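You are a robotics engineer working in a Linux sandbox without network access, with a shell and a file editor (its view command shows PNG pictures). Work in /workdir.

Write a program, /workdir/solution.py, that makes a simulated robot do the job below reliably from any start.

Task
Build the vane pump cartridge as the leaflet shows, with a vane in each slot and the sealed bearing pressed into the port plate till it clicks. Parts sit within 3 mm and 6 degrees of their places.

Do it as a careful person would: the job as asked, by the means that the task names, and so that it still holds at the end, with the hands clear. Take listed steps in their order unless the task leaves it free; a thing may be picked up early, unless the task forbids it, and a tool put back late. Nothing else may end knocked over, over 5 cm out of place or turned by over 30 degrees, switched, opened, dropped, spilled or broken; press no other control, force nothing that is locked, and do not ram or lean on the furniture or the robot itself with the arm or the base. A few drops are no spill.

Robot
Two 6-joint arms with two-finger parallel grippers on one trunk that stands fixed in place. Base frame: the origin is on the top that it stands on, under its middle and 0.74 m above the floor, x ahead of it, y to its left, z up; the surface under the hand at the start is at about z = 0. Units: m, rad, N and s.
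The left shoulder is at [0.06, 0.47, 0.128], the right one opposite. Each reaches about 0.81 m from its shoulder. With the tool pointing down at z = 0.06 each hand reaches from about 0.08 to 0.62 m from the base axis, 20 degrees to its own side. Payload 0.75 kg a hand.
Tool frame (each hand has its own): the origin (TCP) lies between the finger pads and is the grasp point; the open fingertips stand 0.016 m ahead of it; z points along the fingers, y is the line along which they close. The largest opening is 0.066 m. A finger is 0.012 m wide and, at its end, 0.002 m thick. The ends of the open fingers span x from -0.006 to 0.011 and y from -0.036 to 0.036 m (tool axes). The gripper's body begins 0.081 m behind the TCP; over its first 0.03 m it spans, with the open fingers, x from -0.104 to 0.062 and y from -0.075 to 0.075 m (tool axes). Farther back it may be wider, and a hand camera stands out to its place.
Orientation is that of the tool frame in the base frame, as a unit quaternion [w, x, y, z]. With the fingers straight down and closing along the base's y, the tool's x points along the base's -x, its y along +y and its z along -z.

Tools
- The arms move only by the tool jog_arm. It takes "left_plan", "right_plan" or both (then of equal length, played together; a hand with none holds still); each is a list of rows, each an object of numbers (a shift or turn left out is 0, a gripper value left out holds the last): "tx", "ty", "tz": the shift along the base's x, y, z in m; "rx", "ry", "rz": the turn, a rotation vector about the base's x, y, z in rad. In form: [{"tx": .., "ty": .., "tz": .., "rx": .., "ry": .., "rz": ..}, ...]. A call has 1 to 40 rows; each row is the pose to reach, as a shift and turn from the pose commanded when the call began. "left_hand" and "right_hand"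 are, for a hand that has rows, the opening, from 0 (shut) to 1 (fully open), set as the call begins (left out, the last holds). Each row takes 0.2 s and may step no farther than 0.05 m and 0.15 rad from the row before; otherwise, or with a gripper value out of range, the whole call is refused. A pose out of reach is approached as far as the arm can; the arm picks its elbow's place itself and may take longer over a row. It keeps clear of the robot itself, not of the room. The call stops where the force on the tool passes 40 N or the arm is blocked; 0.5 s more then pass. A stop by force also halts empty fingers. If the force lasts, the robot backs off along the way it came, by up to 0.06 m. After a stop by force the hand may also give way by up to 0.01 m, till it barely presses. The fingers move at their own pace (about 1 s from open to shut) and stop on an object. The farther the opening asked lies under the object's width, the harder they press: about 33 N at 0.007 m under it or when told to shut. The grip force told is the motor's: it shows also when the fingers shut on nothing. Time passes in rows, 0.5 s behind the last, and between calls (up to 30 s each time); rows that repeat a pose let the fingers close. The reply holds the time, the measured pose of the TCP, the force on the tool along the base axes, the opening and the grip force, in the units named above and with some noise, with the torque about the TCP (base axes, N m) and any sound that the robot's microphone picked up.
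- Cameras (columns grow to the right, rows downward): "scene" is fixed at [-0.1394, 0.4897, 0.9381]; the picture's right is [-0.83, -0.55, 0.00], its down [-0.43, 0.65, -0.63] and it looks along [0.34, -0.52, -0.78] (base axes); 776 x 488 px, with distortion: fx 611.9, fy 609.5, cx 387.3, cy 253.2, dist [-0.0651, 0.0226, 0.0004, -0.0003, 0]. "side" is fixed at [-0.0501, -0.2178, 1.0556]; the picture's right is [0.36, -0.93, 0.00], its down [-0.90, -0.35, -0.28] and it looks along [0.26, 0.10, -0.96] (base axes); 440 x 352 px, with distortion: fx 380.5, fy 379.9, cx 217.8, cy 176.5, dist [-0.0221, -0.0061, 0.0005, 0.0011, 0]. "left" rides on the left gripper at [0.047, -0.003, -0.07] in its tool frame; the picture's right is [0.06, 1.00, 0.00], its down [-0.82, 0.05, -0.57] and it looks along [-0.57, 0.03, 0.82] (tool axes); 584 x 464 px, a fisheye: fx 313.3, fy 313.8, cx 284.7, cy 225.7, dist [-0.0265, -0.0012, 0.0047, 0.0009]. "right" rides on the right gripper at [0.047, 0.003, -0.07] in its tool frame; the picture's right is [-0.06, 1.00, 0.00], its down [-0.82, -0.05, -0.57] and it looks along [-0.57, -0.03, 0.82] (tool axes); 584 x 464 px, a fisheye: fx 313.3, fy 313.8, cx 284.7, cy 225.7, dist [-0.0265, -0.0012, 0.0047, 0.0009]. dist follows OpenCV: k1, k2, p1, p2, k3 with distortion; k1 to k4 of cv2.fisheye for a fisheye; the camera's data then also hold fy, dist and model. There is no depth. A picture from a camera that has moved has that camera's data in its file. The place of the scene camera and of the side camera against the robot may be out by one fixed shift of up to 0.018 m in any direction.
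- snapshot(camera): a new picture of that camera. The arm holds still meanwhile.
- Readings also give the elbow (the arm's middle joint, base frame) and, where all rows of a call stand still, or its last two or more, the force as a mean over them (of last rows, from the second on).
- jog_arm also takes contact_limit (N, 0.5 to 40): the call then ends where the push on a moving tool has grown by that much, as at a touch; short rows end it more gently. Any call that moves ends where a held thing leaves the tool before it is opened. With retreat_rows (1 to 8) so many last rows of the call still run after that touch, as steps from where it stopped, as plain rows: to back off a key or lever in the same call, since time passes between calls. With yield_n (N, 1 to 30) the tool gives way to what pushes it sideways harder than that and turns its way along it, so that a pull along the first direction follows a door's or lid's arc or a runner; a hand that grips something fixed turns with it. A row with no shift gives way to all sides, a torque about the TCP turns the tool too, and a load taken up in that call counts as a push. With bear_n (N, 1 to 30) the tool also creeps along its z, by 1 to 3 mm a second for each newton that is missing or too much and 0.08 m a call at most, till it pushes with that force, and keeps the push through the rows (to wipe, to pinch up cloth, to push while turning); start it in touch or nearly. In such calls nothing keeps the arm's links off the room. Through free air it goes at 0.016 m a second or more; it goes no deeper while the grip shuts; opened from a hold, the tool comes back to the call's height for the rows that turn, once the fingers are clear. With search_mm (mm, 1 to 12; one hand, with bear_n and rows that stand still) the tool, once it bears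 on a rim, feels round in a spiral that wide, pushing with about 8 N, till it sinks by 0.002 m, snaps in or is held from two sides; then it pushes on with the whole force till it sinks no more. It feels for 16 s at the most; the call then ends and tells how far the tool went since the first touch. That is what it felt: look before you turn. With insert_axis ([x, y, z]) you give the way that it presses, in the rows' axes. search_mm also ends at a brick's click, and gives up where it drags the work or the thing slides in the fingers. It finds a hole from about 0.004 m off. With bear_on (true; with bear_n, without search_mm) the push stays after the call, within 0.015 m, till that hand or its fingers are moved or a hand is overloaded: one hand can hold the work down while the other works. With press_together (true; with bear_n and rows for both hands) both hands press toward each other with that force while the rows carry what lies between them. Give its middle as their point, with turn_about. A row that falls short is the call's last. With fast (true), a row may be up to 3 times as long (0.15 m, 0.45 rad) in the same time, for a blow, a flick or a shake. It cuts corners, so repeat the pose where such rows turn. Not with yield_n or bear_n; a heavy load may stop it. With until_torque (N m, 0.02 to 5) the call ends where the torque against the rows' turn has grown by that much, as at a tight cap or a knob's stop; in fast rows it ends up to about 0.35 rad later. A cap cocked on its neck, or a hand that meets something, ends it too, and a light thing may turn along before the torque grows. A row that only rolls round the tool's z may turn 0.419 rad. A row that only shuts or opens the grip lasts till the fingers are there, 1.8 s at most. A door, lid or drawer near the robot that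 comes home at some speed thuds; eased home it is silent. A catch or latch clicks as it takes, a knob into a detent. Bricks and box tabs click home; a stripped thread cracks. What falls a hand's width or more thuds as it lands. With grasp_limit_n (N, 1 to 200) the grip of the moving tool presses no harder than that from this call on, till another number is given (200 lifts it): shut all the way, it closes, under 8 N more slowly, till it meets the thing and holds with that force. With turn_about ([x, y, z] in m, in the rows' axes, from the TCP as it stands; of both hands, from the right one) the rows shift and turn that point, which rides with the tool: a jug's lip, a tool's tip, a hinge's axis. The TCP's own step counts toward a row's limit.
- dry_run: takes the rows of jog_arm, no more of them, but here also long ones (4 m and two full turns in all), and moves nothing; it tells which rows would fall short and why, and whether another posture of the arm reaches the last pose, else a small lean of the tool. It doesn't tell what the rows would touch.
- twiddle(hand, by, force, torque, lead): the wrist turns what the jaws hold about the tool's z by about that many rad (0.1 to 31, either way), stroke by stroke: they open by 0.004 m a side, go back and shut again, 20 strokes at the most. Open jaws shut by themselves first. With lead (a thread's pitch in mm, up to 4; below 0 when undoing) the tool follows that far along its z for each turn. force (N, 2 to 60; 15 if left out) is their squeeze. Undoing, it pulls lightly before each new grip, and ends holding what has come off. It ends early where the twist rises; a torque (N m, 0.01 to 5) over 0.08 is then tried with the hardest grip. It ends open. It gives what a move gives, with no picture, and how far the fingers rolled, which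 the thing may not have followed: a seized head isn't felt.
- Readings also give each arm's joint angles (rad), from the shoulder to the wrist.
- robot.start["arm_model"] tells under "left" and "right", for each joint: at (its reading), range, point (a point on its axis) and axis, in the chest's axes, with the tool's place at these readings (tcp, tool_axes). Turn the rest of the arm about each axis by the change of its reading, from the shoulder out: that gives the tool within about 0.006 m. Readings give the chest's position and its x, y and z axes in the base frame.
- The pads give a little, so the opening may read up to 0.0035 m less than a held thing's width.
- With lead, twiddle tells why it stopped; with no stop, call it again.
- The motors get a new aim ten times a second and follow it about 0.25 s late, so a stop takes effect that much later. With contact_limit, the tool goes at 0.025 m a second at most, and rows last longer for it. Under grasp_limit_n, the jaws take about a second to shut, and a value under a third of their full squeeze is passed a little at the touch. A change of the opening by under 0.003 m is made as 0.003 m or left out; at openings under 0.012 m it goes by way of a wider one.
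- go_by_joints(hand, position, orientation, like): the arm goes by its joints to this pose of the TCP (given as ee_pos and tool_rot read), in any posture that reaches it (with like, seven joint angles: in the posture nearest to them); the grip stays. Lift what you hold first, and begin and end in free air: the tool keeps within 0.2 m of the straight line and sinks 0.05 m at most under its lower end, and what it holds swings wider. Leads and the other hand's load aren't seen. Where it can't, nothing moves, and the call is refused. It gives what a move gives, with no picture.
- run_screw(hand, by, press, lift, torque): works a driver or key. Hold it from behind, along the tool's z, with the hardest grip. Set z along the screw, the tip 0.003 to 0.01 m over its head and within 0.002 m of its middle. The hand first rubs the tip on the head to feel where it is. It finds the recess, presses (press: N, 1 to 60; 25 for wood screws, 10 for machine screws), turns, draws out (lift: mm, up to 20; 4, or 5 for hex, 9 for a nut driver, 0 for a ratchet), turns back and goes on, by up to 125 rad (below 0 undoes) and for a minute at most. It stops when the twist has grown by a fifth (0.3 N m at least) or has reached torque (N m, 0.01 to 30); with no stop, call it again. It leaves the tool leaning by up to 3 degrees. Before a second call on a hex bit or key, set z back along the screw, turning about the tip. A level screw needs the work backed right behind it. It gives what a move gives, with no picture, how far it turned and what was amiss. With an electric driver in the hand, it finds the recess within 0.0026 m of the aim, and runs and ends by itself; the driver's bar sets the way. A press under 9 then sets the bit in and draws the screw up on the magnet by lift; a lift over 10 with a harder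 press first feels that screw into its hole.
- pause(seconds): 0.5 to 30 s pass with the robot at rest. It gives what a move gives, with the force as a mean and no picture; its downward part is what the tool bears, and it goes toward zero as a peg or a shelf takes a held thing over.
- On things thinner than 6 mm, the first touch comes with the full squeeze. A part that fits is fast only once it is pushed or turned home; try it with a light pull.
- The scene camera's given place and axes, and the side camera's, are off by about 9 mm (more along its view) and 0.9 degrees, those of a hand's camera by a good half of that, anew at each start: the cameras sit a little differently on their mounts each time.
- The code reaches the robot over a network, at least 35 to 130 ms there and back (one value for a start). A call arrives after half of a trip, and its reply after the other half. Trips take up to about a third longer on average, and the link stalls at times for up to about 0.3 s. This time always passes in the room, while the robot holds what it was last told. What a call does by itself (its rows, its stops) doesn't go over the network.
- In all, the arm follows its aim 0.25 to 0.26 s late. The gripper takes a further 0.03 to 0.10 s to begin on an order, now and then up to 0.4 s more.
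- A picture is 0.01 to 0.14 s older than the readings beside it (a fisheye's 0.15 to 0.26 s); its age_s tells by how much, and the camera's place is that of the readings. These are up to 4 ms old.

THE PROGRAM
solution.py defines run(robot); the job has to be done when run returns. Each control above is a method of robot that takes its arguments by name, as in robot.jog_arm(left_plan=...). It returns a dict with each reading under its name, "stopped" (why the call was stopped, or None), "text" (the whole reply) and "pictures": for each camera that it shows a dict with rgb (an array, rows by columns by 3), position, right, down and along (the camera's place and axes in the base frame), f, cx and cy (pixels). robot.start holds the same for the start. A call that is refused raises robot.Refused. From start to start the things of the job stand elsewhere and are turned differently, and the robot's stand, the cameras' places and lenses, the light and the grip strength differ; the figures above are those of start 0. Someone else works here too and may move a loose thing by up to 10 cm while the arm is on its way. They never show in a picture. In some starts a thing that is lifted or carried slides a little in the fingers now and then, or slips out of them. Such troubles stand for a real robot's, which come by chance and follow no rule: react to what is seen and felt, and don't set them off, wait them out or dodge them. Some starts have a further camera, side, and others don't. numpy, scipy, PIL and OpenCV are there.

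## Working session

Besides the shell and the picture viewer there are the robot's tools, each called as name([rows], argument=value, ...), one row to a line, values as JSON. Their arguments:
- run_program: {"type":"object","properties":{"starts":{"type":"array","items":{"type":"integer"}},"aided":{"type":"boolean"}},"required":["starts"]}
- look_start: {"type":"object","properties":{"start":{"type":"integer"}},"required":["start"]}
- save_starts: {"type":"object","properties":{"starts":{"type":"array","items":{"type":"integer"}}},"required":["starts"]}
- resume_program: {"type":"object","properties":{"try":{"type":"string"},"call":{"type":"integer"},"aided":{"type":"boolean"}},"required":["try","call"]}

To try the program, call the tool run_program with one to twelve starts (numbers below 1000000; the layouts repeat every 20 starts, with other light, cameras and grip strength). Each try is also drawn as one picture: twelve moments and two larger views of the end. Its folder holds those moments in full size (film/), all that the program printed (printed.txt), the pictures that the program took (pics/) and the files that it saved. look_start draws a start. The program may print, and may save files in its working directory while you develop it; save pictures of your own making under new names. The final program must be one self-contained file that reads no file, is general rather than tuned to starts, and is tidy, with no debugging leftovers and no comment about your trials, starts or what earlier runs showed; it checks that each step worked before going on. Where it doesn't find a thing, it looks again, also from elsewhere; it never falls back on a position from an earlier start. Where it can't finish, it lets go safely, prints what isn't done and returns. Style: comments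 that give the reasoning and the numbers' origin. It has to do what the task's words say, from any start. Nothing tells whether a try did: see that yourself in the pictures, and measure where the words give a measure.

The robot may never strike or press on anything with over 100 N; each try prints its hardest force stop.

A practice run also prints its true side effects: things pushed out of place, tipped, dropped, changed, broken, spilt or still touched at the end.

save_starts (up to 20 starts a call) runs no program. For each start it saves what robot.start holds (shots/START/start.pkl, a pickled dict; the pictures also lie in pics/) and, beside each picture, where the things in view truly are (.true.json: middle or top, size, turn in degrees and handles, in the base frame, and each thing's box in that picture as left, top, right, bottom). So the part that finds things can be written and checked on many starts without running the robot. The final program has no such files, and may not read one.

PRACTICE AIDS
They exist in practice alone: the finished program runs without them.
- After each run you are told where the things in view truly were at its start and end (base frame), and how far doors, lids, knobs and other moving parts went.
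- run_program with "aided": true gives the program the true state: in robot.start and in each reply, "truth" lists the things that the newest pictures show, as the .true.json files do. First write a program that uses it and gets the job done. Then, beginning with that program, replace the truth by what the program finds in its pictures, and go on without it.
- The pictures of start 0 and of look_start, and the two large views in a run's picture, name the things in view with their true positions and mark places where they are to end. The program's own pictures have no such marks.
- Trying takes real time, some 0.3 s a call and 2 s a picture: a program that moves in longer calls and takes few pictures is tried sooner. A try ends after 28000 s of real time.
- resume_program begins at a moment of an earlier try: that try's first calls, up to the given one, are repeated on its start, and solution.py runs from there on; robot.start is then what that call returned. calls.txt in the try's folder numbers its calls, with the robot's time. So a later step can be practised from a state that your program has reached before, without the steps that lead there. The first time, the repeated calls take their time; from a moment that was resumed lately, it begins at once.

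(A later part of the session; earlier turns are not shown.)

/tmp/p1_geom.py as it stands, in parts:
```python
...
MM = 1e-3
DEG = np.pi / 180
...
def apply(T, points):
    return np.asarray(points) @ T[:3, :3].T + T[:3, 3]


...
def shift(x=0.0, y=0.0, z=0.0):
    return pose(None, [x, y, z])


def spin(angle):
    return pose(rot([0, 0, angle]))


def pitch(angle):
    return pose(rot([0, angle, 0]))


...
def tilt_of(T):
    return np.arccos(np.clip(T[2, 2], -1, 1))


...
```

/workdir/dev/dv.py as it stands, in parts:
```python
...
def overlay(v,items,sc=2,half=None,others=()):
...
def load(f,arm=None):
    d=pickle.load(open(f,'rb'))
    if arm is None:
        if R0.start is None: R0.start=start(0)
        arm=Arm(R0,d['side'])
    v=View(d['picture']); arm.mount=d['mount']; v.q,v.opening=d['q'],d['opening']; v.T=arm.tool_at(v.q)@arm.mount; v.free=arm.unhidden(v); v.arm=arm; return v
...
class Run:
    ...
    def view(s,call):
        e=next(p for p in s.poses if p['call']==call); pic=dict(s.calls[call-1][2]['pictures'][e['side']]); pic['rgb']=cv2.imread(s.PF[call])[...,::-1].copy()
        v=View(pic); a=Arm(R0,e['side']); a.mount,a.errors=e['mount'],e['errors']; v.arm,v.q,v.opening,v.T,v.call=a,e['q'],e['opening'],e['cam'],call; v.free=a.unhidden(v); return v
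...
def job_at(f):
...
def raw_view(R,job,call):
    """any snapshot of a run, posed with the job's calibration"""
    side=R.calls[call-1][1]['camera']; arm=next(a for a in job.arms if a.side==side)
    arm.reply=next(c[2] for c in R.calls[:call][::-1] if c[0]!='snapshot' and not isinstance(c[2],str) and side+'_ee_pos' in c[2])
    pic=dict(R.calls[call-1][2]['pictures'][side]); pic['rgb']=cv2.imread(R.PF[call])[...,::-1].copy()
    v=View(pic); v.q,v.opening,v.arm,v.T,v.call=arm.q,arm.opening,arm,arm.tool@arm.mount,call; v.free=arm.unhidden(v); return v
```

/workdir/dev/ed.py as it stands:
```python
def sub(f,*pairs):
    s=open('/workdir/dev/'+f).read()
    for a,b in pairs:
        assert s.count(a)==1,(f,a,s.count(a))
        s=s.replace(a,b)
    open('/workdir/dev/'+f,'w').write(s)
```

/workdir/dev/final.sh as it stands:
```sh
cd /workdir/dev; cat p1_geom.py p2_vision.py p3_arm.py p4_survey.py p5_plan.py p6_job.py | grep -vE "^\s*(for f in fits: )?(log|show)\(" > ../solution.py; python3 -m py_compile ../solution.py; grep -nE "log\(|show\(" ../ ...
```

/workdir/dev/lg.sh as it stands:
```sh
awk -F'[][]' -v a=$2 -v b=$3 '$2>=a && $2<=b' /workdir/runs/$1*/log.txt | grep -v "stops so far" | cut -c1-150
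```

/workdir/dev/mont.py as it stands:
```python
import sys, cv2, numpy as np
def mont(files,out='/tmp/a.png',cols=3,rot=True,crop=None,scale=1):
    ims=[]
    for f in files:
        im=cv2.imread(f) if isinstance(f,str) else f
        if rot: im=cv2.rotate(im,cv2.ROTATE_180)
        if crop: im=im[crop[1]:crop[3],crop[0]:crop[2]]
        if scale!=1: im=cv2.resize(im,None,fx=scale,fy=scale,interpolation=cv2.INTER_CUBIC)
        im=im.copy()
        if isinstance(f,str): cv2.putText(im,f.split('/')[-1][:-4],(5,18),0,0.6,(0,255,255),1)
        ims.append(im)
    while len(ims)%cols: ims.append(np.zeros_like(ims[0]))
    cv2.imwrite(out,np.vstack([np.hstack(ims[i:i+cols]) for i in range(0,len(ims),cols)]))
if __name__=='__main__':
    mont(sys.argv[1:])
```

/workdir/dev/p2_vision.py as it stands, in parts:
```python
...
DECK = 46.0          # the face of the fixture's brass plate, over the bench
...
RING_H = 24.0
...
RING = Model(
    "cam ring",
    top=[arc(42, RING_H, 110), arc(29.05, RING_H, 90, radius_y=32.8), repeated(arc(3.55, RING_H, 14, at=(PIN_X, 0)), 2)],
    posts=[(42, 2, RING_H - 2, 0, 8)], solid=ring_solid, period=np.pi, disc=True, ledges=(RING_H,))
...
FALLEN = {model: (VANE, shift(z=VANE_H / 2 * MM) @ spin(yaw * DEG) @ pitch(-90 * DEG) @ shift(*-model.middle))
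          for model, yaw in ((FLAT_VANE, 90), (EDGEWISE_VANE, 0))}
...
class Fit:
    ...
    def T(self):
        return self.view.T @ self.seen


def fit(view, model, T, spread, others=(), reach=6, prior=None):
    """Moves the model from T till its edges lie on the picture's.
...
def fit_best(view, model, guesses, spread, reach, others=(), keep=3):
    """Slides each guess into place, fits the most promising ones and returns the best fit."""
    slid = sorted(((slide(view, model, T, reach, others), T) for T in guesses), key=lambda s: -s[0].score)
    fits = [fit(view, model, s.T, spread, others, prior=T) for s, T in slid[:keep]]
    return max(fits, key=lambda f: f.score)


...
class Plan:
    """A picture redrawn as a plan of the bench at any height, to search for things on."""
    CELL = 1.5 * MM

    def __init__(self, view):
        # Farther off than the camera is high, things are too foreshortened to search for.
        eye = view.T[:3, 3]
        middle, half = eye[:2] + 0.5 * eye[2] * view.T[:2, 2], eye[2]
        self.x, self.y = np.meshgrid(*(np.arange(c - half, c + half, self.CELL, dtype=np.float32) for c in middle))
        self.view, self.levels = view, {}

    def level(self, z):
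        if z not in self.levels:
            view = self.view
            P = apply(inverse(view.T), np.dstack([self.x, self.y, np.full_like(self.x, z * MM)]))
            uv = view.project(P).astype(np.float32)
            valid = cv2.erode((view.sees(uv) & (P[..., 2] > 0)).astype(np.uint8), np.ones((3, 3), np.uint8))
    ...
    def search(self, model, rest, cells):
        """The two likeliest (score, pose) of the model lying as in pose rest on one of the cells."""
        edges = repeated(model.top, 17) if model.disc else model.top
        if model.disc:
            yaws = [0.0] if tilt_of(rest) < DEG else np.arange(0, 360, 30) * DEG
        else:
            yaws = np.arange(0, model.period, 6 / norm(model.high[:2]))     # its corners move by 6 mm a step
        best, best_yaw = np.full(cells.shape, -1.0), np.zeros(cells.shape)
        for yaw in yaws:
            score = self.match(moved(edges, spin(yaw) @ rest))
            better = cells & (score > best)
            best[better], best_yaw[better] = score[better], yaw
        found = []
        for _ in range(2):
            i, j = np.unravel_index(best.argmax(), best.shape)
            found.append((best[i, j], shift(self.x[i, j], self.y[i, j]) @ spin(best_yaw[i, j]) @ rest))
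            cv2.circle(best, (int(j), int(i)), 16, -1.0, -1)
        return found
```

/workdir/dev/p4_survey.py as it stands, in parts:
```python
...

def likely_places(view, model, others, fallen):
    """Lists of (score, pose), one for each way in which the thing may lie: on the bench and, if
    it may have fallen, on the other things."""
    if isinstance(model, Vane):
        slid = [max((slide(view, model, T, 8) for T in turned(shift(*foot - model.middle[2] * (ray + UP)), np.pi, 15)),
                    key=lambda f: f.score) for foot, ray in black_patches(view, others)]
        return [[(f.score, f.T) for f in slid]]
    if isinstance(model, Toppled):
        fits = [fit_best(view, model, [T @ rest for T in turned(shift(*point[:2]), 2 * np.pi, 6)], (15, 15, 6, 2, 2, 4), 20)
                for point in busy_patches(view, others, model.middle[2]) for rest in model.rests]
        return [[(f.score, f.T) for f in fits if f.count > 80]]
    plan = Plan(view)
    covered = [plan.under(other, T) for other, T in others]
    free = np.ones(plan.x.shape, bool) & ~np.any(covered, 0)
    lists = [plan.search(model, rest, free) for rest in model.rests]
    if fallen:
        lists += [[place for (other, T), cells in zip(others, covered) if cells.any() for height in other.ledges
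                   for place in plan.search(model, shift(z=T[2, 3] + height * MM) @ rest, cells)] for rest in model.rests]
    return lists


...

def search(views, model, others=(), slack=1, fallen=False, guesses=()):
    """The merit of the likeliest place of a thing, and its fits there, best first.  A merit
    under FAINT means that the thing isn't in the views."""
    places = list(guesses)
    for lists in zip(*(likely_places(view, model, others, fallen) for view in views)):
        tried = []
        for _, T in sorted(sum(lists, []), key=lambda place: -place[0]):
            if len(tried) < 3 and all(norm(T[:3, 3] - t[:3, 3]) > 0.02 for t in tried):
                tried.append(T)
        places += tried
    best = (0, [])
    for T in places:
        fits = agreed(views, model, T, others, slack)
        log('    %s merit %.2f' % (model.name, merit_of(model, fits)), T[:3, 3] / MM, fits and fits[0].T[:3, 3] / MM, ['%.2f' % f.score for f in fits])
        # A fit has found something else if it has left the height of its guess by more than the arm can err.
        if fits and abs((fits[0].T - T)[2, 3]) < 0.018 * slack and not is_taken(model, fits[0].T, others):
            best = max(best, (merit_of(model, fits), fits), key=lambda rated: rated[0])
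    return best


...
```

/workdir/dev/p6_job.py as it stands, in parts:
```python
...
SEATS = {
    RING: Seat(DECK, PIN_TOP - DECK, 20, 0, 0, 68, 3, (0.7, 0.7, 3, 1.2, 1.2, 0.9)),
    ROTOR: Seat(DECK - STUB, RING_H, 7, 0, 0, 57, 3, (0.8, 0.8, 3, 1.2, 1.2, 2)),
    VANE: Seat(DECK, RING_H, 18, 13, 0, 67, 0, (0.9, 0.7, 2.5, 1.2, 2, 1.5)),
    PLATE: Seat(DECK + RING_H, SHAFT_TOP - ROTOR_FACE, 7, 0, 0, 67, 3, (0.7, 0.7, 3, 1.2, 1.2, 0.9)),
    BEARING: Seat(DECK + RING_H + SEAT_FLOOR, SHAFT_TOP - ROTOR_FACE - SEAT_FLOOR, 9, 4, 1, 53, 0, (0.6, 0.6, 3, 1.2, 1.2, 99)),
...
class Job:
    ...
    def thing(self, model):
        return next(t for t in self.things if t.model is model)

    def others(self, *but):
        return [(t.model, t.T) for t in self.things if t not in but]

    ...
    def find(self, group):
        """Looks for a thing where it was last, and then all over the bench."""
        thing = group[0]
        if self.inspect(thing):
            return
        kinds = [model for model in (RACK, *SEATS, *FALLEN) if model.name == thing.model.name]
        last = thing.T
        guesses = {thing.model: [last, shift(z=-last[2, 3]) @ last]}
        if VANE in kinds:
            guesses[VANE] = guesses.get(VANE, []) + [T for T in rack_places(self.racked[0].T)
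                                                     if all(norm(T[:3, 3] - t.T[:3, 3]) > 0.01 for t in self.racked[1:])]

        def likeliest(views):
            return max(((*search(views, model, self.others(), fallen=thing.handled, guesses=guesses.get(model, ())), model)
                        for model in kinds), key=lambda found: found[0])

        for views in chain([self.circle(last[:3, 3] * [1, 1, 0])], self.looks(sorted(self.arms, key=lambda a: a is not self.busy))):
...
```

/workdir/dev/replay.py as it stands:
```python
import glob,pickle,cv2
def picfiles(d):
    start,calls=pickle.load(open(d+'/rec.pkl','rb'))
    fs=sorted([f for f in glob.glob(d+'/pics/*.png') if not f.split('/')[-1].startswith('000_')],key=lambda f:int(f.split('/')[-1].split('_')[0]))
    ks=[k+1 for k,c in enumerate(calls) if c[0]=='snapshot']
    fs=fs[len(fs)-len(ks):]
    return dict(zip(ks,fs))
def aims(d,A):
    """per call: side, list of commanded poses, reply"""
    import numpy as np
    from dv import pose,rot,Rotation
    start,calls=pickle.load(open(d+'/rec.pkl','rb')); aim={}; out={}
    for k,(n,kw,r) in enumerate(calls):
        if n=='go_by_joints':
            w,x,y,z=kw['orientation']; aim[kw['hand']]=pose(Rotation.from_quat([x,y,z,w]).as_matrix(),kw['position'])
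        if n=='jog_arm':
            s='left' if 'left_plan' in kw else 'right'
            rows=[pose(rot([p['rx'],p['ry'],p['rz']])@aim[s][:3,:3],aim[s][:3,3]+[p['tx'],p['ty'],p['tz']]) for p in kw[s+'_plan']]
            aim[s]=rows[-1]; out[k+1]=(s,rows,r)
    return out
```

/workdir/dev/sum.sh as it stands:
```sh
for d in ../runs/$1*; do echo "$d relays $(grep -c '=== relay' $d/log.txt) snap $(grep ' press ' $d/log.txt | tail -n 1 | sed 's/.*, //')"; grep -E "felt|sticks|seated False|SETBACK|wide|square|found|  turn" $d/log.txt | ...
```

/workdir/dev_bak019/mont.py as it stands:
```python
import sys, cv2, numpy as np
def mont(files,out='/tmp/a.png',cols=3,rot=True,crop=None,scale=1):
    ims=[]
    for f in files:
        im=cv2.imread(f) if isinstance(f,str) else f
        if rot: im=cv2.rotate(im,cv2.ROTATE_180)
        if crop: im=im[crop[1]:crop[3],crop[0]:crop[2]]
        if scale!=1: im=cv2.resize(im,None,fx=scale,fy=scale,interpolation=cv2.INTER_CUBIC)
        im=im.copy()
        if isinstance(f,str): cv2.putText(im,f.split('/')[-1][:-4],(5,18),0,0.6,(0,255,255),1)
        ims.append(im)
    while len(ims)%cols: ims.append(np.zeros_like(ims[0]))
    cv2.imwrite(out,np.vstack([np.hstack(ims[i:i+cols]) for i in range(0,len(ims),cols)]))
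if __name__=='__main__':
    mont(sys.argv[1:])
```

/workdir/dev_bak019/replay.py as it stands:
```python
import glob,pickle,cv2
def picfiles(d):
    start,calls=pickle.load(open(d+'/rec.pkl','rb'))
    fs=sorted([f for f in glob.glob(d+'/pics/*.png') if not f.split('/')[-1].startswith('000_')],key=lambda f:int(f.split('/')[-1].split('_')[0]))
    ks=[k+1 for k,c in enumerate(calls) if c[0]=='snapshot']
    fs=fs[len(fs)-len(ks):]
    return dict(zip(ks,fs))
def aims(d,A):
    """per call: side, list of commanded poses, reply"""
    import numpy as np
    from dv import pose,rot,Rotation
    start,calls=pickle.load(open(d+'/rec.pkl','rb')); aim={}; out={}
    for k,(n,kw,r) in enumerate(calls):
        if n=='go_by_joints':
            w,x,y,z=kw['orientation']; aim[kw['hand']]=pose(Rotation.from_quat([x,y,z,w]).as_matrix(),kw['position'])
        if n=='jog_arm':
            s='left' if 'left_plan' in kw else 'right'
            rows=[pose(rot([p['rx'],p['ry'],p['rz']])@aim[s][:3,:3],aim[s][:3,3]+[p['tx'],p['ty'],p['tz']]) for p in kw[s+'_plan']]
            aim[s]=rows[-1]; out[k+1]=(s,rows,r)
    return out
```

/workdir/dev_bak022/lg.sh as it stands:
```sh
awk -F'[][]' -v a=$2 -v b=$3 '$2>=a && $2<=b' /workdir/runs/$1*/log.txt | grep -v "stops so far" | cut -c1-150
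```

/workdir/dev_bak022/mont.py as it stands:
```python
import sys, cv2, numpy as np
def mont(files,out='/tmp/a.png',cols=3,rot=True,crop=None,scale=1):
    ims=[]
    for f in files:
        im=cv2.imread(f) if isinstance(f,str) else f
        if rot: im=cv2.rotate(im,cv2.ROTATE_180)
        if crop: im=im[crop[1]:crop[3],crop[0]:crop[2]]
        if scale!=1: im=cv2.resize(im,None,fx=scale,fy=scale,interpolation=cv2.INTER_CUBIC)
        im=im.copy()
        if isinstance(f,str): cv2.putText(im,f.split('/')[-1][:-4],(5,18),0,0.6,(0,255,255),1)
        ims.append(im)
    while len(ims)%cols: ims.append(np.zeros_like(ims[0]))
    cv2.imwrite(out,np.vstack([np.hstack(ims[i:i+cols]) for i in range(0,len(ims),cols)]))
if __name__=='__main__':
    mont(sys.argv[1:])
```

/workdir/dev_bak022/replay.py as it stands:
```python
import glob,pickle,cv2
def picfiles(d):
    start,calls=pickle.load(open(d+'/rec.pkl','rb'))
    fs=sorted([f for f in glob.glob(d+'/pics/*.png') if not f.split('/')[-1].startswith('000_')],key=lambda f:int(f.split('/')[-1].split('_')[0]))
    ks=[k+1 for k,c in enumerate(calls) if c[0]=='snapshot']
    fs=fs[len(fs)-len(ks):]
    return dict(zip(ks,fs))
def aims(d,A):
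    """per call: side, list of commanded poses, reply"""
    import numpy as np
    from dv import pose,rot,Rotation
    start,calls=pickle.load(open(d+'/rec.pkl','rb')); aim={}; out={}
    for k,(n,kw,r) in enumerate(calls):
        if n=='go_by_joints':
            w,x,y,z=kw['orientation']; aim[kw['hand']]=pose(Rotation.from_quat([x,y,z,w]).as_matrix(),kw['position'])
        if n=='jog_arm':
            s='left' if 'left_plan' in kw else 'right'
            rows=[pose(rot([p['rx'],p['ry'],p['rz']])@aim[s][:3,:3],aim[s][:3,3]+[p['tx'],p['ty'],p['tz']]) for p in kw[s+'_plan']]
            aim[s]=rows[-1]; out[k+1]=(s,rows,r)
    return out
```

```bash
cd /workdir/dev; sh sum.sh 052; sh lg.sh 052_start256 50 100 | cut -c1-150 | head -70; ls ../runs/052_start256/
```

```text
../runs/052_start210 relays 3 snap 30.5]
[332]    sticks r 22.9
[332] === square 0.4 2
[345]  turned 11.6 [ 0.15  1.81  0.37 -0.4   0.15  0.29] [-5.4, 10.8, -4.4]
[353]    sticks r 20.7
[356]    sticks r 20.9
../runs/052_start218 relays 1 snap 27.7]
[291] === square 4.8 0
[300]  turned 11.4 [ 0.22  0.42  0.49 -0.16  0.05 -0.08] [-4.6, 3.1, 2.9]
[308]    sticks r 20.2
[311]    sticks r 21.0
[330]   turn -2
[336]   turn -2
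../runs/052_start226 relays 1 snap 34.0]
[71]  felt [-1.38 -0.33 16.41  0.53  0.47  0.37]
[73]  felt [-2.1  -0.36 -0.24  1.    1.94 -1.75]
[316]  felt [-1.54 -1.23 11.38 -1.94  0.7  -0.76]
[325]    sticks r 19.7
[328]    sticks r 19.2
[373] === SETBACK the bearing is not where it was
[381] === found bearing [13.95 14.   10.  ] merit 1.66 [420.05 149.09  -4.67   0.07  -0.62   0.  ]
../runs/052_start234 relays 0 snap 19.8]
[278] === square -2.7 0
[288]  turned 11.5 [ 0.04 -0.1   0.79 -0.14 -0.03  0.64] [5.4, -8.3, 4.3]
[296]    sticks r 21.1
[299]    sticks r 20.3
../runs/052_start256 relays 0 snap 
[56] === SETBACK stopped in row 26 (left hand): the held thing left the tool; the commanded pose is now the me
[61]  seated False [0. 0. 0. 0. 0. 0.]
../runs/052_start273 relays 1 snap 29.7]
[289]    sticks r 19.2
[292]    sticks r 21.6
[50]   sight cam ring 1 score 0.66 n 157 [ 0.57  0.16  0.59  0.19 -0.82  0.55] tilt 0.6
[50]  pick off [1.02 0.45 1.39 0.23 0.04 0.29]
[51]  closed 10.9 33.4 [-0.8, 3.6, 2.4]
[53]  lifted 10.9 [1.3, -3.8, -10.1]
[54]   held cam ring score 0.78 n 130 [ 1.38 -0.11  0.39 -0.84  0.44  2.03] w 10.9 y -0.1
[55] NOTE jog_arm stopped in row 26 (left hand): the held thing left the tool; the commanded pose is now the measured one [('stopped in row 26 (left h
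[56] === SETBACK stopped in row 26 (left hand): the held thing left the tool; the commanded pose is now the measured one
[61]   sight fixture 1 score 0.64 n 243 [ 2.1   1.5  -0.49  0.06 -0.87 -0.18] tilt 0.9
[61]   sight cam ring 1 score 0.22 n 225 [-0.37  3.84 -3.81 -2.47  0.92 -2.8 ] tilt 2.4
[61]  seated False [0. 0. 0. 0. 0. 0.]
[68]     cam ring merit -0.65 [288.7  153.82 132.01] [288.09 149.54 140.7 ] ['0.24', '0.17', '0.14']
[68]     cam ring merit 0.00 [288.7  153.82   0.  ] [] []
[68]     cam ring merit -0.75 [206.15 127.08   0.  ] [223.64 126.57  -3.85] ['0.26', '0.11', '0.09']
[68]     cam ring merit -0.18 [420.28 307.38   0.  ] [432.88 296.71  -1.17] ['0.22']
[68]     cam ring merit -0.57 [219.52  -4.14   0.  ] [221.15 -13.76   5.98] ['0.12', '0.11']
[68]     cam ring merit -0.22 [237.52 150.36   9.51] [234.87 152.6   17.44] ['0.45', '0.30', '0.23']
[68]     cam ring merit -0.26 [288.65 169.08  45.51] [288.42 165.04  42.65] ['0.43', '0.36', '0.31']
[68]     cam ring merit 0.00 [287.15 145.08   9.51] [] []
[77]     cam ring merit -0.72 [288.7  153.82 132.01] [276.64 149.55 136.11] ['0.39', '0.21', '0.14', '0.13']
[77]     cam ring merit 0.00 [288.7  153.82   0.  ] [] []
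[77]     cam ring merit -0.26 [400.32 -78.33   0.  ] [ 404.21 -103.83   -7.65] ['0.61', '0.47']
[77]     cam ring merit 0.07 [215.82 140.67   0.  ] [241.62 171.21 -13.9 ] ['0.48', '0.46', '0.34']
[77]     cam ring merit -0.32 [418.9  301.09   0.  ] [432.51 293.23  -3.42] ['0.32', '0.16']
[77]     cam ring merit -0.26 [398.82 -85.83   6.  ] [ 403.71 -102.28   -6.46] ['0.61', '0.47']
[77]     cam ring merit 0.14 [241.9  151.09   9.51] [235.18 152.63  27.55] ['0.66', '0.46', '0.32', '0.29']
[77]     cam ring merit -0.46 [288.35 220.05  82.51] [283.9  208.96  72.86] ['0.39', '0.27', '0.08']
[87]     cam ring merit -0.51 [288.7  153.82 132.01] [289.39 166.87 142.95] ['0.19', '0.10']
[87]     cam ring merit 0.00 [288.7  153.82   0.  ] [] []
[87]     cam ring merit 0.00 [427.6  276.08   0.  ] [] []
[87]     cam ring merit -0.16 [217.24 182.83   0.  ] [251.88 187.67   2.45] ['0.39', '0.25']
[87]     cam ring merit -0.54 [ -16.54 -355.49    0.  ] [ -33.28 -345.22   13.02] ['0.17', '0.10']
[87]     cam ring merit -0.74 [ 398.96 -142.49    6.  ] [ 404.69 -127.53   -7.29] ['0.51', '0.49', '0.41', '0.31']
[87]     cam ring merit -0.68 [ 383.74 -121.66    6.  ] [ 407.26 -122.3   -10.24] ['0.57', '0.50', '0.47', '0.31']
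[87]     cam ring merit -0.13 [282.1  120.08  45.51] [272.5  116.56  44.98] ['0.40', '0.34', '0.33']
[95]     cam ring merit 0.00 [288.7  153.82 132.01] [] []
[95]     cam ring merit 0.00 [288.7  153.82   0.  ] [] []
[95]     cam ring merit -0.54 [331.3  -83.75   0.  ] [330.56 -86.15  -3.05] ['0.17', '0.09']
[95]     cam ring merit -0.59 [343.3  -49.25   0.  ] [347.91 -39.57   4.67] ['0.12', '0.09']
[95]     cam ring merit -0.50 [482.39 -80.3    0.  ] [491.29 -93.19   7.5 ] ['0.16', '0.14']
[95]     cam ring merit -0.48 [407.8  -88.25   6.  ] [399.36 -94.32   7.56] ['0.50', '0.47', '0.47']
[95]     cam ring merit 0.27 [322.3  154.75  45.51] [300.38 151.84  46.37] ['0.74', '0.51', '0.47']
[95]     cam ring merit 0.00 [292.3  151.75   9.51] [] []
calls.txt
film
film.png
log.txt
pics
poses.pkl
printed.txt
rec.pkl
shown.pkl
solution.py
state_43.pkl
state_58.pkl
```

View /workdir/runs/052_start256/film.png

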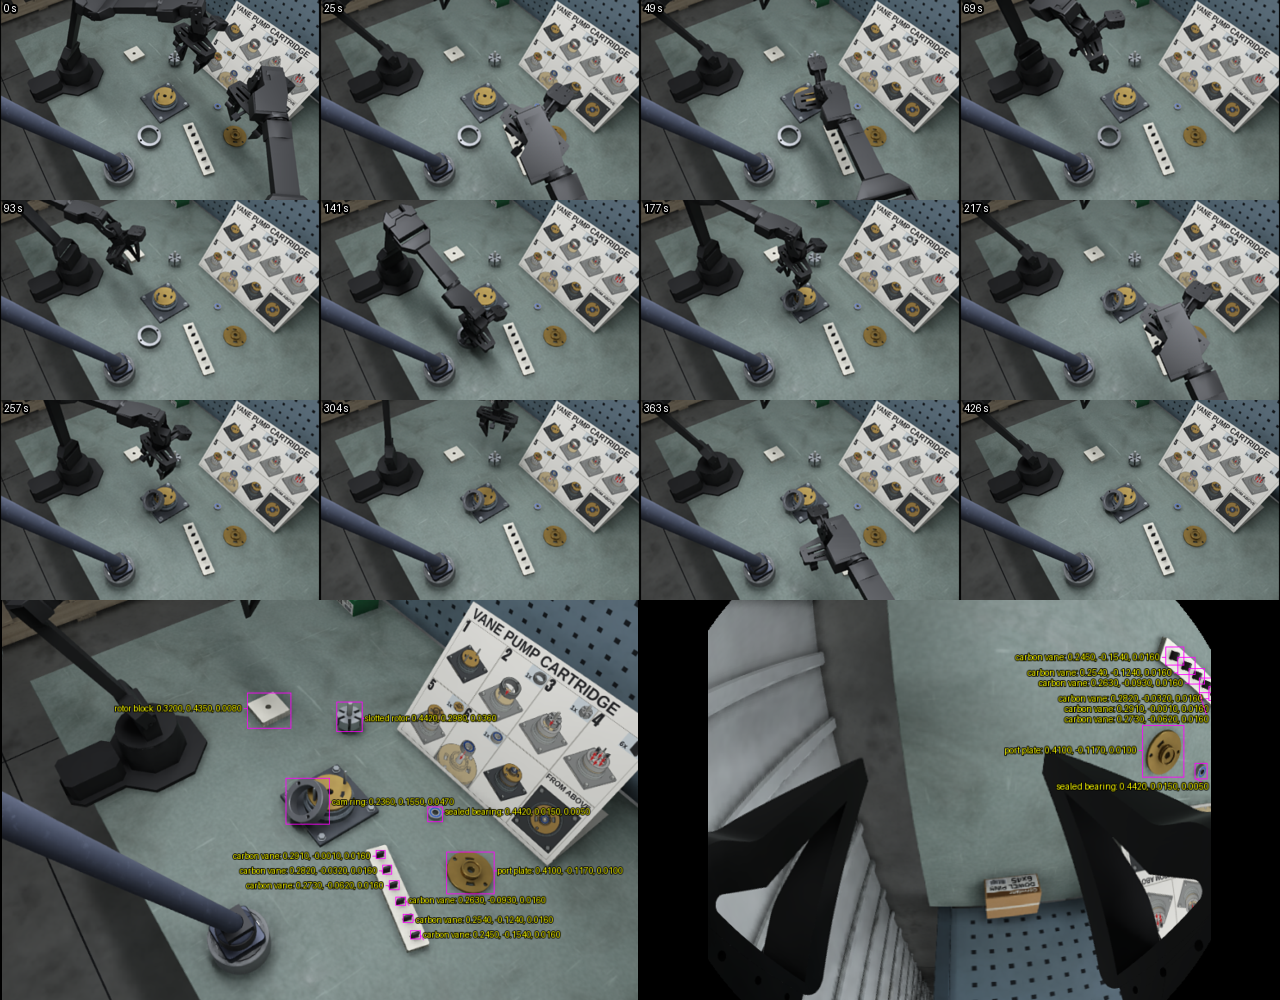

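```bash
cd /workdir/dev; python3 - <<'EOF'
import pickle,numpy as np
np.set_printoptions(suppress=True,precision=3,linewidth=200)
st,calls=pickle.load(open('/workdir/runs/052_start256/rec.pkl','rb'))
for k in range(51,61):
    n,a,r=calls[k-1]
    if n=='snapshot': continue
    rows=a.get('left_plan') or a.get('right_plan') or []
    print(k,n,len(rows),'t',r['clock'],r['left_ee_pos'],r['left_force'],r['left_grip_width'],r['stopped'],r.get('heard'))
    if k==55:
        for i,row in enumerate(rows): print('    ',i+1,np.array(list(row.values())))
EOF
grep -h "left the tool" ../runs/0[2-5]*/log.txt | grep SETBACK | cut -c1-60 | sed 's/.*row/row/' | sort | uniq -c; grep "=== direct cam" ../runs/052_start256/log.txt; python3 see.py 052_start256 54,61,64,66,68,75 1.5 130 3 raw
```

```text
51 jog_arm 7 t 140.9 [0.155, 0.0185, 0.0176] [-0.8, 3.6, 2.4] 0.0109 None None
52 jog_arm 6 t 142.7 [0.1554, 0.0195, 0.0367] [0.9, -1.6, -10.1] 0.0109 None None
53 jog_arm 6 t 144.6 [0.1564, 0.0185, 0.0689] [1.3, -3.8, -10.1] 0.0109 None None
55 jog_arm 33 t 150.9 [0.2553, 0.168, 0.1423] [-0.4, 0.0, 0.1] 0.0 stopped in row 26 (left hand): the held thing left the tool; the commanded pose is now the measured one None
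     1 [-0.     0.001  0.017 -0.    -0.     0.001]
     2 [-0.     0.002  0.049 -0.    -0.001  0.004]
     3 [-0.     0.003  0.066 -0.    -0.001  0.005]
     4 [0.025 0.006 0.055 0.023 0.003 0.   ]
     5 [0.048 0.008 0.055 0.024 0.003 0.001]
     6 [ 0.048  0.01   0.057  0.024  0.003 -0.007]
     7 [ 0.048  0.014  0.061  0.016 -0.    -0.03 ]
     8 [ 0.049  0.016  0.061  0.017 -0.001 -0.066]
     9 [ 0.05   0.02   0.061  0.018 -0.002 -0.116]
     10 [ 0.052  0.024  0.061  0.021 -0.002 -0.177]
     11 [ 0.054  0.029  0.061  0.023 -0.003 -0.25 ]
     12 [ 0.056  0.035  0.06   0.026 -0.004 -0.333]
     13 [ 0.059  0.042  0.06   0.03  -0.005 -0.426]
     14 [ 0.062  0.049  0.06   0.034 -0.006 -0.527]
     15 [ 0.065  0.057  0.06   0.038 -0.007 -0.636]
     16 [ 0.068  0.065  0.059  0.042 -0.008 -0.751]
     17 [ 0.071  0.074  0.059  0.047 -0.009 -0.873]
     18 [ 0.075  0.083  0.059  0.052 -0.01  -0.999]
     19 [ 0.078  0.093  0.058  0.057 -0.011 -1.129]
     20 [ 0.082  0.103  0.058  0.062 -0.011 -1.263]
     21 [ 0.086  0.113  0.058  0.068 -0.012 -1.399]
     22 [ 0.089  0.123  0.057  0.073 -0.012 -1.536]
     23 [ 0.093  0.133  0.057  0.077 -0.012 -1.673]
     24 [ 0.096  0.143  0.057  0.082 -0.012 -1.81 ]
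     25 [ 0.1    0.153  0.057  0.086 -0.012 -1.945]
     26 [ 0.103  0.163  0.056  0.089 -0.011 -2.079]
     27 [ 0.107  0.173  0.056  0.093 -0.011 -2.209]
     28 [ 0.11   0.182  0.056  0.095 -0.01  -2.335]
     29 [ 0.113  0.191  0.056  0.098 -0.01  -2.456]
     30 [ 0.116  0.2    0.055  0.1   -0.009 -2.572]
     31 [ 0.119  0.208  0.055  0.102 -0.009 -2.68 ]
     32 [ 0.121  0.216  0.055  0.103 -0.009 -2.781]
     33 [ 0.124  0.223  0.055  0.103 -0.009 -2.874]
56 go_by_joints 0 t 151.7 [0.2551, 0.1688, 0.1403] [0.6, -0.1, 4.0] 0.0 None None
57 jog_arm 2 t 152.6 [0.2555, 0.1679, 0.1486] [-0.4, -0.4, -4.8] 0.0 None None
58 jog_arm 6 t 155.2 [0.2555, 0.168, 0.1487] [0.4, -0.8, 0.8] 0.025 None None
59 jog_arm 6 t 157.0 [0.2725, 0.1307, 0.1494] [-0.8, 3.6, -0.2] 0.025 None None
60 jog_arm 6 t 159.3 [0.2724, 0.1305, 0.1495] [-1.7, 3.4, -1.1] 0.0655 None None
      1 row 26 (left hand): the held thi
      1 row 4 (right hand): the held th
      1 row 5 (left hand): the held thi
      2 row 5 (left hand): the held thin
      2 row 5 (right hand): the held th
      4 row 6 (left hand): the held thi
      1 row 6 (left hand): the held thin
[43] === direct cam ring [41.98 42.   24.  ] left lean 0 cost 0.3 [0.29 0.15]
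```

View /tmp/a.png

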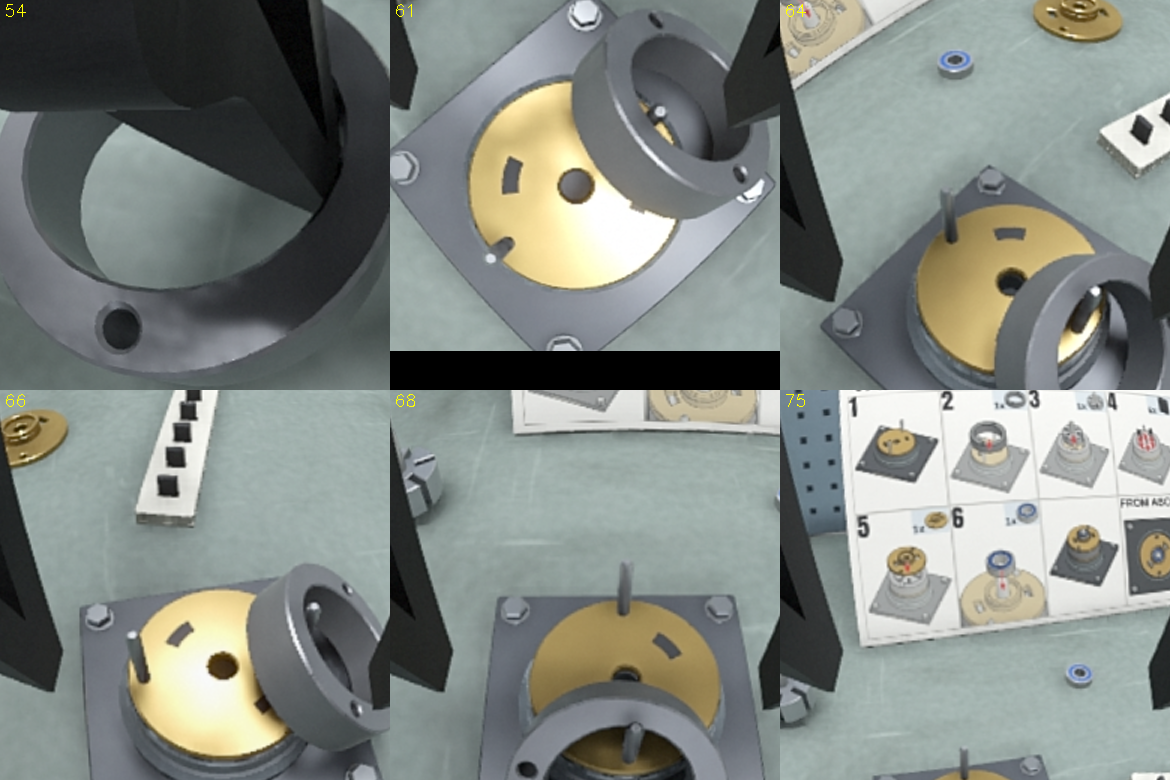

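```bash
cd /workdir/dev; cat sab.py; cat p1_geom.py; cat rec.py; grep -h "closed" ../runs/05*/log.txt | awk '$1 ~ /\[[4-7][0-9]\]/ && $3>8 && $3<14 {print $3}' | sort | uniq -c | tr '\n' ' '
```

```text
# ---- DEV ONLY: deliberate drops, to practise the recoveries
_SAB = eval(open('/workdir/dev/sab.txt').read())      # dict(p={name: chance}, most=n, seed=k)
_RNG = None; _JOB = None; _DROPS = []; _PLAN = {}
_init_job = Job.__init__
def _job_init(self, robot):
    global _JOB, _RNG
    _init_job(self, robot); _JOB = self
    _RNG = np.random.default_rng(_SAB.get('seed', 0) + int(robot.start['pictures']['right']['rgb'].sum()) if 'pictures' in robot.start and 'right' in robot.start['pictures'] else _SAB.get('seed', 0))
Job.__init__ = _job_init
_call = Arm.call
def _sab_call(self, aims, **options):
    hold = _JOB and _JOB.hold
    if hold and not options and hold.arm is self:
        if id(hold) not in _PLAN:
            _PLAN[id(hold)] = [hold, 0, None]
            if len(_DROPS) < _SAB.get('most', 3) and len(_JOB.stack) not in _DROPS and _RNG.random() < _SAB['p'].get(hold.thing.model.name, 0):
                _PLAN[id(hold)][2] = int(_RNG.integers(*_SAB.get('rows', (8, 28))))
        plan = _PLAN[id(hold)]
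        if plan[2] is not None and plan[1] + len(aims) >= plan[2]:
            n = max(plan[2] - plan[1], 1); plan[2] = None
            _call(self, aims[:n]); self.wanted = self.q
            log('=== DROP', hold.thing.model.name, hold.place[:3, 3] / MM)
            _DROPS.append(len(_JOB.stack))
            self.grip(self.opening + 6, rows=3); self.grip(0, rows=6); self.take_command()
            return 'dropped on purpose'
        plan[1] += len(aims)
    return _call(self, aims, **options)
Arm.call = _sab_call
"""Builds the vane pump cartridge: cam ring, rotor, six vanes, port plate, bearing.

The fits have a few tenths of a millimetre of play, while the arms' readings are off by
millimetres and degrees.  So everything is measured with the hand cameras, by fitting
edge models of the parts to the pictures, and each part is steered relative to its seat.
"""
from collections import Counter
from functools import lru_cache
from itertools import chain, product

import cv2
import numpy as np
from scipy.optimize import least_squares
from scipy.spatial import ConvexHull
from scipy.spatial.transform import Rotation

MM = 1e-3
DEG = np.pi / 180
UNITS = np.repeat([MM, DEG], 3)        # of a shift and a turn
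UP = np.array([0.0, 0.0, 1.0])


# --------------------------------------------------------------------------------------
# Rigid motions, as 4 x 4 matrices in metres
# --------------------------------------------------------------------------------------

def pose(turn=None, place=None):
    T = np.eye(4)
    if turn is not None:
        T[:3, :3] = turn
    if place is not None:
        T[:3, 3] = place
    return T


def inverse(T):
    return pose(T[:3, :3].T, -T[:3, :3].T @ T[:3, 3])


def apply(T, points):
    return np.asarray(points) @ T[:3, :3].T + T[:3, 3]


def rot(vector):
    return cv2.Rodrigues(np.array(vector, float))[0]


def rotvec(T):
    return Rotation.from_matrix(T[:3, :3]).as_rotvec()


def shift(x=0.0, y=0.0, z=0.0):
    return pose(None, [x, y, z])


def spin(angle):
    return pose(rot([0, 0, angle]))


def pitch(angle):
    return pose(rot([0, angle, 0]))


def twist(x):
    """The pose with shift x[:3] and rotation vector x[3:]."""
    return pose(rot(x[3:6]), x[:3])


def untwist(T):
    return np.r_[T[:3, 3], rotvec(T)]


def yaw_of(T):
    return np.arctan2(T[1, 0], T[0, 0])


def tilt_of(T):
    return np.arccos(np.clip(T[2, 2], -1, 1))


def wrap(angle, period=2 * np.pi):
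    return (angle + period / 2) % period - period / 2


def norm(v):
    return float(np.linalg.norm(v))


def rigid(T):
    """T without the skew that rounding leaves, which would grow as poses are chained."""
    u, _, vt = np.linalg.svd(T[:3, :3])
    return pose(u @ vt, T[:3, 3])


def levelled(T):
    """T set upright, if it is so within what a fit can tell."""
    return pose(spin(yaw_of(T))[:3, :3], T[:3, 3]) if tilt_of(T) < 5 * DEG else T


def blend(A, B, t):
    """The pose a fraction t of the way from A to B."""
    return pose(rot(t * rotvec(B @ inverse(A))) @ A[:3, :3], A[:3, 3] + t * (B[:3, 3] - A[:3, 3]))



# ---- DEV ONLY: recorder
import pickle as _pickle, time as _time, builtins as _b
np.set_printoptions(suppress=True, precision=2, linewidth=170)
_LOG = open('log.txt', 'w')
def log(*a):
    _b.print('[%d]' % len(_REC.calls), *a, file=_LOG, flush=True)
_SHOWN = []; _POSES = []
def _name(m):
    if isinstance(m, Group): return [(_name(k), T) for k, T in m.members]
    return next((k for k, v in _MODELS.items() if v is m), '?')
def show(view, model, T, others=()):
    n = getattr(view, 'call', len(_REC.calls))
    _SHOWN.append((n, view.arm.side, visible_edges(view, model, T, others)[1].astype(np.float32)))
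    _POSES.append(dict(call=n, side=view.arm.side, cam=view.T, mount=view.arm.mount, errors=view.arm.errors, q=view.q, opening=view.opening,
                       model=_name(model), T=T, others=[(_name(m), W) for m, W in others]))
def _strip(r):
    r = dict(r)
    if 'pictures' in r:
        r['pictures'] = {c: {k: v for k, v in p.items() if k != 'rgb'} for c, p in r['pictures'].items()}
    return r
class _Recorder:
    def __init__(self, robot):
        self._r = robot; self.start = robot.start; self.Refused = robot.Refused; self.calls = []
    def __getattr__(self, name):
        def call(**kw):
            try:
                r = getattr(self._r, name)(**kw)
            except self.Refused as e:
                self.calls.append((name, kw, str(e))); log('REFUSED', name, e); raise
            self.calls.append((name, kw, _strip(r)))
            odd = [k for k in r if not k.startswith(('left_', 'right_', 'chest')) and 'joints allow' not in k and k not in ('clock', 'stopped', 'text', 'pictures', 'truth', 'stops so far')]
            if name != 'snapshot' and (r.get('stopped') or odd): log('NOTE', name, r.get('stopped'), [(k, r[k]) for k in odd])
            return r
        return call
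_look = Arm.look
def _looked(self):
    v = _look(self); v.call = len(_REC.calls); return v
Arm.look = _looked
_run = run
def run(robot):
    global _REC
    _REC = _Recorder(robot)
    t = _time.process_time()
    try:
        _run(_REC)
    finally:
        log('cpu', _time.process_time() - t)
        _pickle.dump((_strip(robot.start), _REC.calls), open('rec.pkl', 'wb')); _pickle.dump(_SHOWN, open('shown.pkl', 'wb')); _pickle.dump(_POSES, open('poses.pkl', 'wb'))

# ---- DEV ONLY: states for resume_program
import os as _os
_MODELS = {k: v for k, v in globals().items() if isinstance(v, Model)}
def _save(job):
    if job.hold or not job.stack: return
    names = {id(v): k for k, v in _MODELS.items()}
    pack = lambda o: (('thing', id(o)) if isinstance(o, Thing) else ('arm', o.side) if isinstance(o, Arm) else [pack(x) for x in o] if isinstance(o, list) else o)
    things = {id(t): {**vars(t), 'model': names[id(t.model)]} for t in job.things + sum(job.missing, [])}
    _pickle.dump(dict(things=things, job={k: pack(v) for k, v in vars(job).items() if k not in ('robot', 'arms')},
                      arms={a.side: {k: v for k, v in vars(a).items() if k not in ('robot', 'reply')} for a in job.arms},
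                      replies={a.side: _strip(a.reply) for a in job.arms}), open('state_%d.pkl' % (len(_REC.calls) + _BASE), 'wb'))
def _load(job, f):
    d = _pickle.load(open(f, 'rb')); things = {}
    for k, v in d['things'].items():
        things[k] = Thing(_MODELS[v['model']], v['T']); things[k].handled = v.get('handled', False)
    arms = {a.side: a for a in job.arms}
    unpack = lambda o: ([unpack(x) for x in o] if isinstance(o, list) else things[o[1]] if isinstance(o, tuple) and o[0] == 'thing' else arms[o[1]] if isinstance(o, tuple) and o[0] == 'arm' else o)
    vars(job).update({k: unpack(v) for k, v in d['job'].items()})
    for s, a in arms.items(): vars(a).update(d['arms'][s]); a.reply = d['replies'][s]
_BASE = 0
_step = Job.step
def _saved_step(self):
    _save(self); return _step(self)
Job.step = _saved_step
if _os.path.exists('/workdir/dev/resume.txt'):
    _f = open('/workdir/dev/resume.txt').read().strip(); _BASE = int(_f.split('_')[-1][:-4])
    Job.survey = lambda self: _load(self, _f)
    _init = Arm.__init__
    def _arm_init(self, robot, side):
        real = robot.start; robot.start = _pickle.load(open('/workdir/shots/0/start.pkl', 'rb')); _init(self, robot, side); robot.start = real
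    Arm.__init__ = _arm_init
      4 10.9       2 11.0       6 11.1       4 11.2       1 11.5 
```

```bash
cd /workdir/dev; cat > /tmp/e.py <<'EOF'
from ed import sub
sub('p2_vision.py',
('''    """A picture redrawn as a plan of the bench at any height, to search for things on."""
    CELL = 1.5 * MM

    def __init__(self, view):
        # Farther off than the camera is high, things are too foreshortened to search for.
        eye = view.T[:3, 3]
        middle, half = eye[:2] + 0.5 * eye[2] * view.T[:2, 2], eye[2]
        self.x''','''    """A picture redrawn as a plan at any height, to search for things on: of the square that
    reaches half (m) to each side of the point middle."""
    CELL = 1.5 * MM

    def __init__(self, view, middle, half):
        self.x'''),
('''            yaws = [0.0] if tilt_of(rest) < DEG else np.arange(0, 360, 30) * DEG
''','''            yaws = [0.0] if tilt_of(rest) < DEG else np.arange(0, 360, 20) * DEG
'''))
sub('p4_survey.py',
('''def likely_places(view, model, others, fallen):
    """Lists of (score, pose), one for each way in which the thing may lie: on the bench and, if
    it may have fallen, on the other things."""''',
'''def leaning_places(view, model, fell):
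    """Lists of (score, pose) of a round part that has come down aslant, up to 0.1 m from where it
    fell: with its lowest point near the bench, on the fixture's deck or on the ring."""
    plan = Plan(view, fell[:2], 0.14)
    near = np.hypot(plan.x - fell[0], plan.y - fell[1]) < 0.1
    slants = [pitch(tilt * DEG) for tilt in range(12, 70, 11)]
    return [[place for T in slants for place in plan.search(model, shift(z=height * MM - apply(T, model.cloud)[:, 2].min()) @ T, near)]
            for height in (5, DECK, DECK + RING_H)]


def likely_places(view, model, others, fell):
    """Lists of (score, pose), one for each way in which the thing may lie: on the bench and, if
    it may have fallen from the point fell, on the other things."""'''),
('''    plan = Plan(view)
''','''    # Farther off than the camera is high, things are too foreshortened to search for.
    eye = view.T[:3, 3]
    plan = Plan(view, eye[:2] + 0.5 * eye[2] * view.T[:2, 2], eye[2])
'''),
('''    if fallen:
        lists += [[place for (other, T), cells in zip(others, covered) if cells.any() for height in other.ledges
                   for place in plan.search(model, shift(z=T[2, 3] + height * MM) @ rest, cells)] for rest in model.rests]
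''','''    if fell is not None:
        lists += [[place for (other, T), cells in zip(others, covered) if cells.any() for height in other.ledges
                   for place in plan.search(model, shift(z=T[2, 3] + height * MM) @ rest, cells)] for rest in model.rests]
        lists += leaning_places(view, model, fell)
'''),
('''def search(views, model, others=(), slack=1, fallen=False, guesses=()):''','''def search(views, model, others=(), slack=1, fell=None, guesses=()):'''),
('''likely_places(view, model, others, fallen) for view in views)):''','''likely_places(view, model, others, fell) for view in views)):'''),
('''fits and fits[0].T[:3, 3] / MM, ['%.2f' % f.score for f in fits])''','''fits and fits[0].T[:3, 3] / MM, ['%.2f' % f.score for f in fits], 'tilt %.0f' % (tilt_of(T) / DEG), ['%.0f' % (tilt_of(f.T) / DEG) for f in fits])'''))
sub('p6_job.py',
('''        last = thing.T
''','''        last = thing.T
        fell = last[:3, 3] if thing.handled else None
'''),
('''fallen=thing.handled,''','''fell=fell,'''))
EOF
PYTHONPATH=. python3 /tmp/e.py; cat > t66.py <<'EOF'
from dv import *
import sys
name,state,calls=sys.argv[1],sys.argv[2],[int(c) for c in sys.argv[3].split(',')]
R=Run(name); job=job_at(R.d+f'/state_{state}.pkl'); thing=job.missing[0][0]
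views=[raw_view(R,job,c) for c in calls]; print('last',thing.T[:3,3]/MM)
for model in [m for m in (*SEATS,*FALLEN) if m.name==thing.model.name]:
    t=time.time(); merit,fits=search(views,model,job.others(),fell=thing.T[:3,3]); print('MERIT',merit,'time',time.time()-t)
    if fits:
        print([ (f.T[:3,3]/MM, round(tilt_of(f.T)/DEG)) for f in fits])
        if model is thing.model or merit>best: best=merit; cv2.imwrite('/tmp/a.png',np.hstack([overlay(f.view,[(model,f.T)],2,90,job.others()) for f in fits]))
EOF
python3 t66.py 052_start256 58 64,66,68 | cut -c1-170
```

```text
last [288.7  153.82 132.01]
    cam ring merit -0.77 [206.15 127.08   0.  ] [221.56 124.3   -6.62] ['0.23', '0.12', '0.08'] tilt 0 ['1', '1', '1']
    cam ring merit -0.18 [420.28 307.38   0.  ] [432.88 296.71  -1.17] ['0.22'] tilt 0 ['1']
    cam ring merit -0.57 [219.52  -4.14   0.  ] [221.15 -13.76   5.98] ['0.12', '0.11'] tilt 0 ['1', '1']
    cam ring merit -0.25 [237.52 150.36  10.  ] [234.82 152.64  17.34] ['0.45', '0.31', '0.19'] tilt 0 ['1', '1', '2']
    cam ring merit -0.35 [288.65 169.08  46.  ] [289.42 165.27  43.19] ['0.37', '0.34', '0.27'] tilt 0 ['3', '6', '6']
    cam ring merit 0.00 [287.15 145.08  10.  ] [] [] tilt 0 []
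    cam ring merit 0.45 [243.2  151.82  18.77] [243.74 154.02  38.54] ['0.61', '0.58', '0.47'] tilt 23 ['38', '34', '35']
    cam ring merit 0.00 [286.7  141.32  11.35] [] [] tilt 12 []
    cam ring merit -0.15 [310.7  162.32  31.83] [291.62 147.32  24.87] ['0.53', '0.45', '0.33'] tilt 45 ['36', '38', '37']
    cam ring merit -0.40 [229.7  160.82  52.35] [230.21 159.33  53.  ] ['0.36', '0.23', '0.21'] tilt 12 ['11', '9', '11']
    cam ring merit -0.20 [283.7  169.82  52.35] [284.8  165.78  46.57] ['0.40', '0.30', '0.29'] tilt 12 ['13', '11', '11']
    cam ring merit -0.03 [249.2  166.82  59.77] [240.86 154.77  38.66] ['0.50', '0.34', '0.33'] tilt 23 ['34', '19', '17']
    cam ring merit -0.49 [297.2  181.82  76.35] [297.37 180.24  78.14] ['0.35', '0.23', '0.13'] tilt 12 ['14', '12', '16']
    cam ring merit -0.43 [216.2  156.32  90.68] [218.59 155.57  84.03] ['0.35', '0.22', '0.20'] tilt 34 ['29', '37', '26']
    cam ring merit -0.51 [252.2  178.82  76.35] [271.68 177.63  81.67] ['0.29', '0.23', '0.17'] tilt 12 ['12', '13', '12']
MERIT 0 time 34.196576833724976
```

```bash
cd /workdir/dev; cat > t67.py <<'EOF'
from dv import *
R=Run('052_start256'); job=job_at(R.d+'/state_58.pkl'); thing=job.missing[0][0]
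views=[raw_view(R,job,c) for c in (61,64,66,68)]
print(job.stack[0].T[:3,3]/MM)
ims=[]
for v in views:
    G=[shift(.238,.156,.047)@spin(a*DEG)@pitch(t*DEG)@shift(z=-.012)@spin(r*DEG) for a in (160,180,200) for t in (30,40,50,60) for r in range(0,180,15)]
    f=fit_best(v,RING,G,(8,8,8,8,8,8),16,job.others(),keep=8); f=fit(v,RING,f.T,(8,8,8,8,8,8),job.others())
    print('%.2f'%f.score,f.count,apply(f.T,[0,0,.012])/MM,tilt_of(f.T)/DEG,np.arctan2(f.T[1,2],f.T[0,2])/DEG)
    ims.append(overlay(v,[(RING,f.T)],2,80,job.others()))
cv2.imwrite('/tmp/a.png',np.hstack(ims))
EOF
python3 t67.py
```

```text
[285.46 148.59   0.  ]
0.70 213 [237.69 155.41  48.71] 40.09457038953323 174.86585109571593
0.75 212 [236.17 154.53  48.01] 37.727345715178856 176.66378946004667
0.75 191 [236.78 155.67  48.82] 39.803506320991346 176.13065896396606
0.72 242 [236.89 153.13  45.42] 40.015544536132545 174.25254929143009
```

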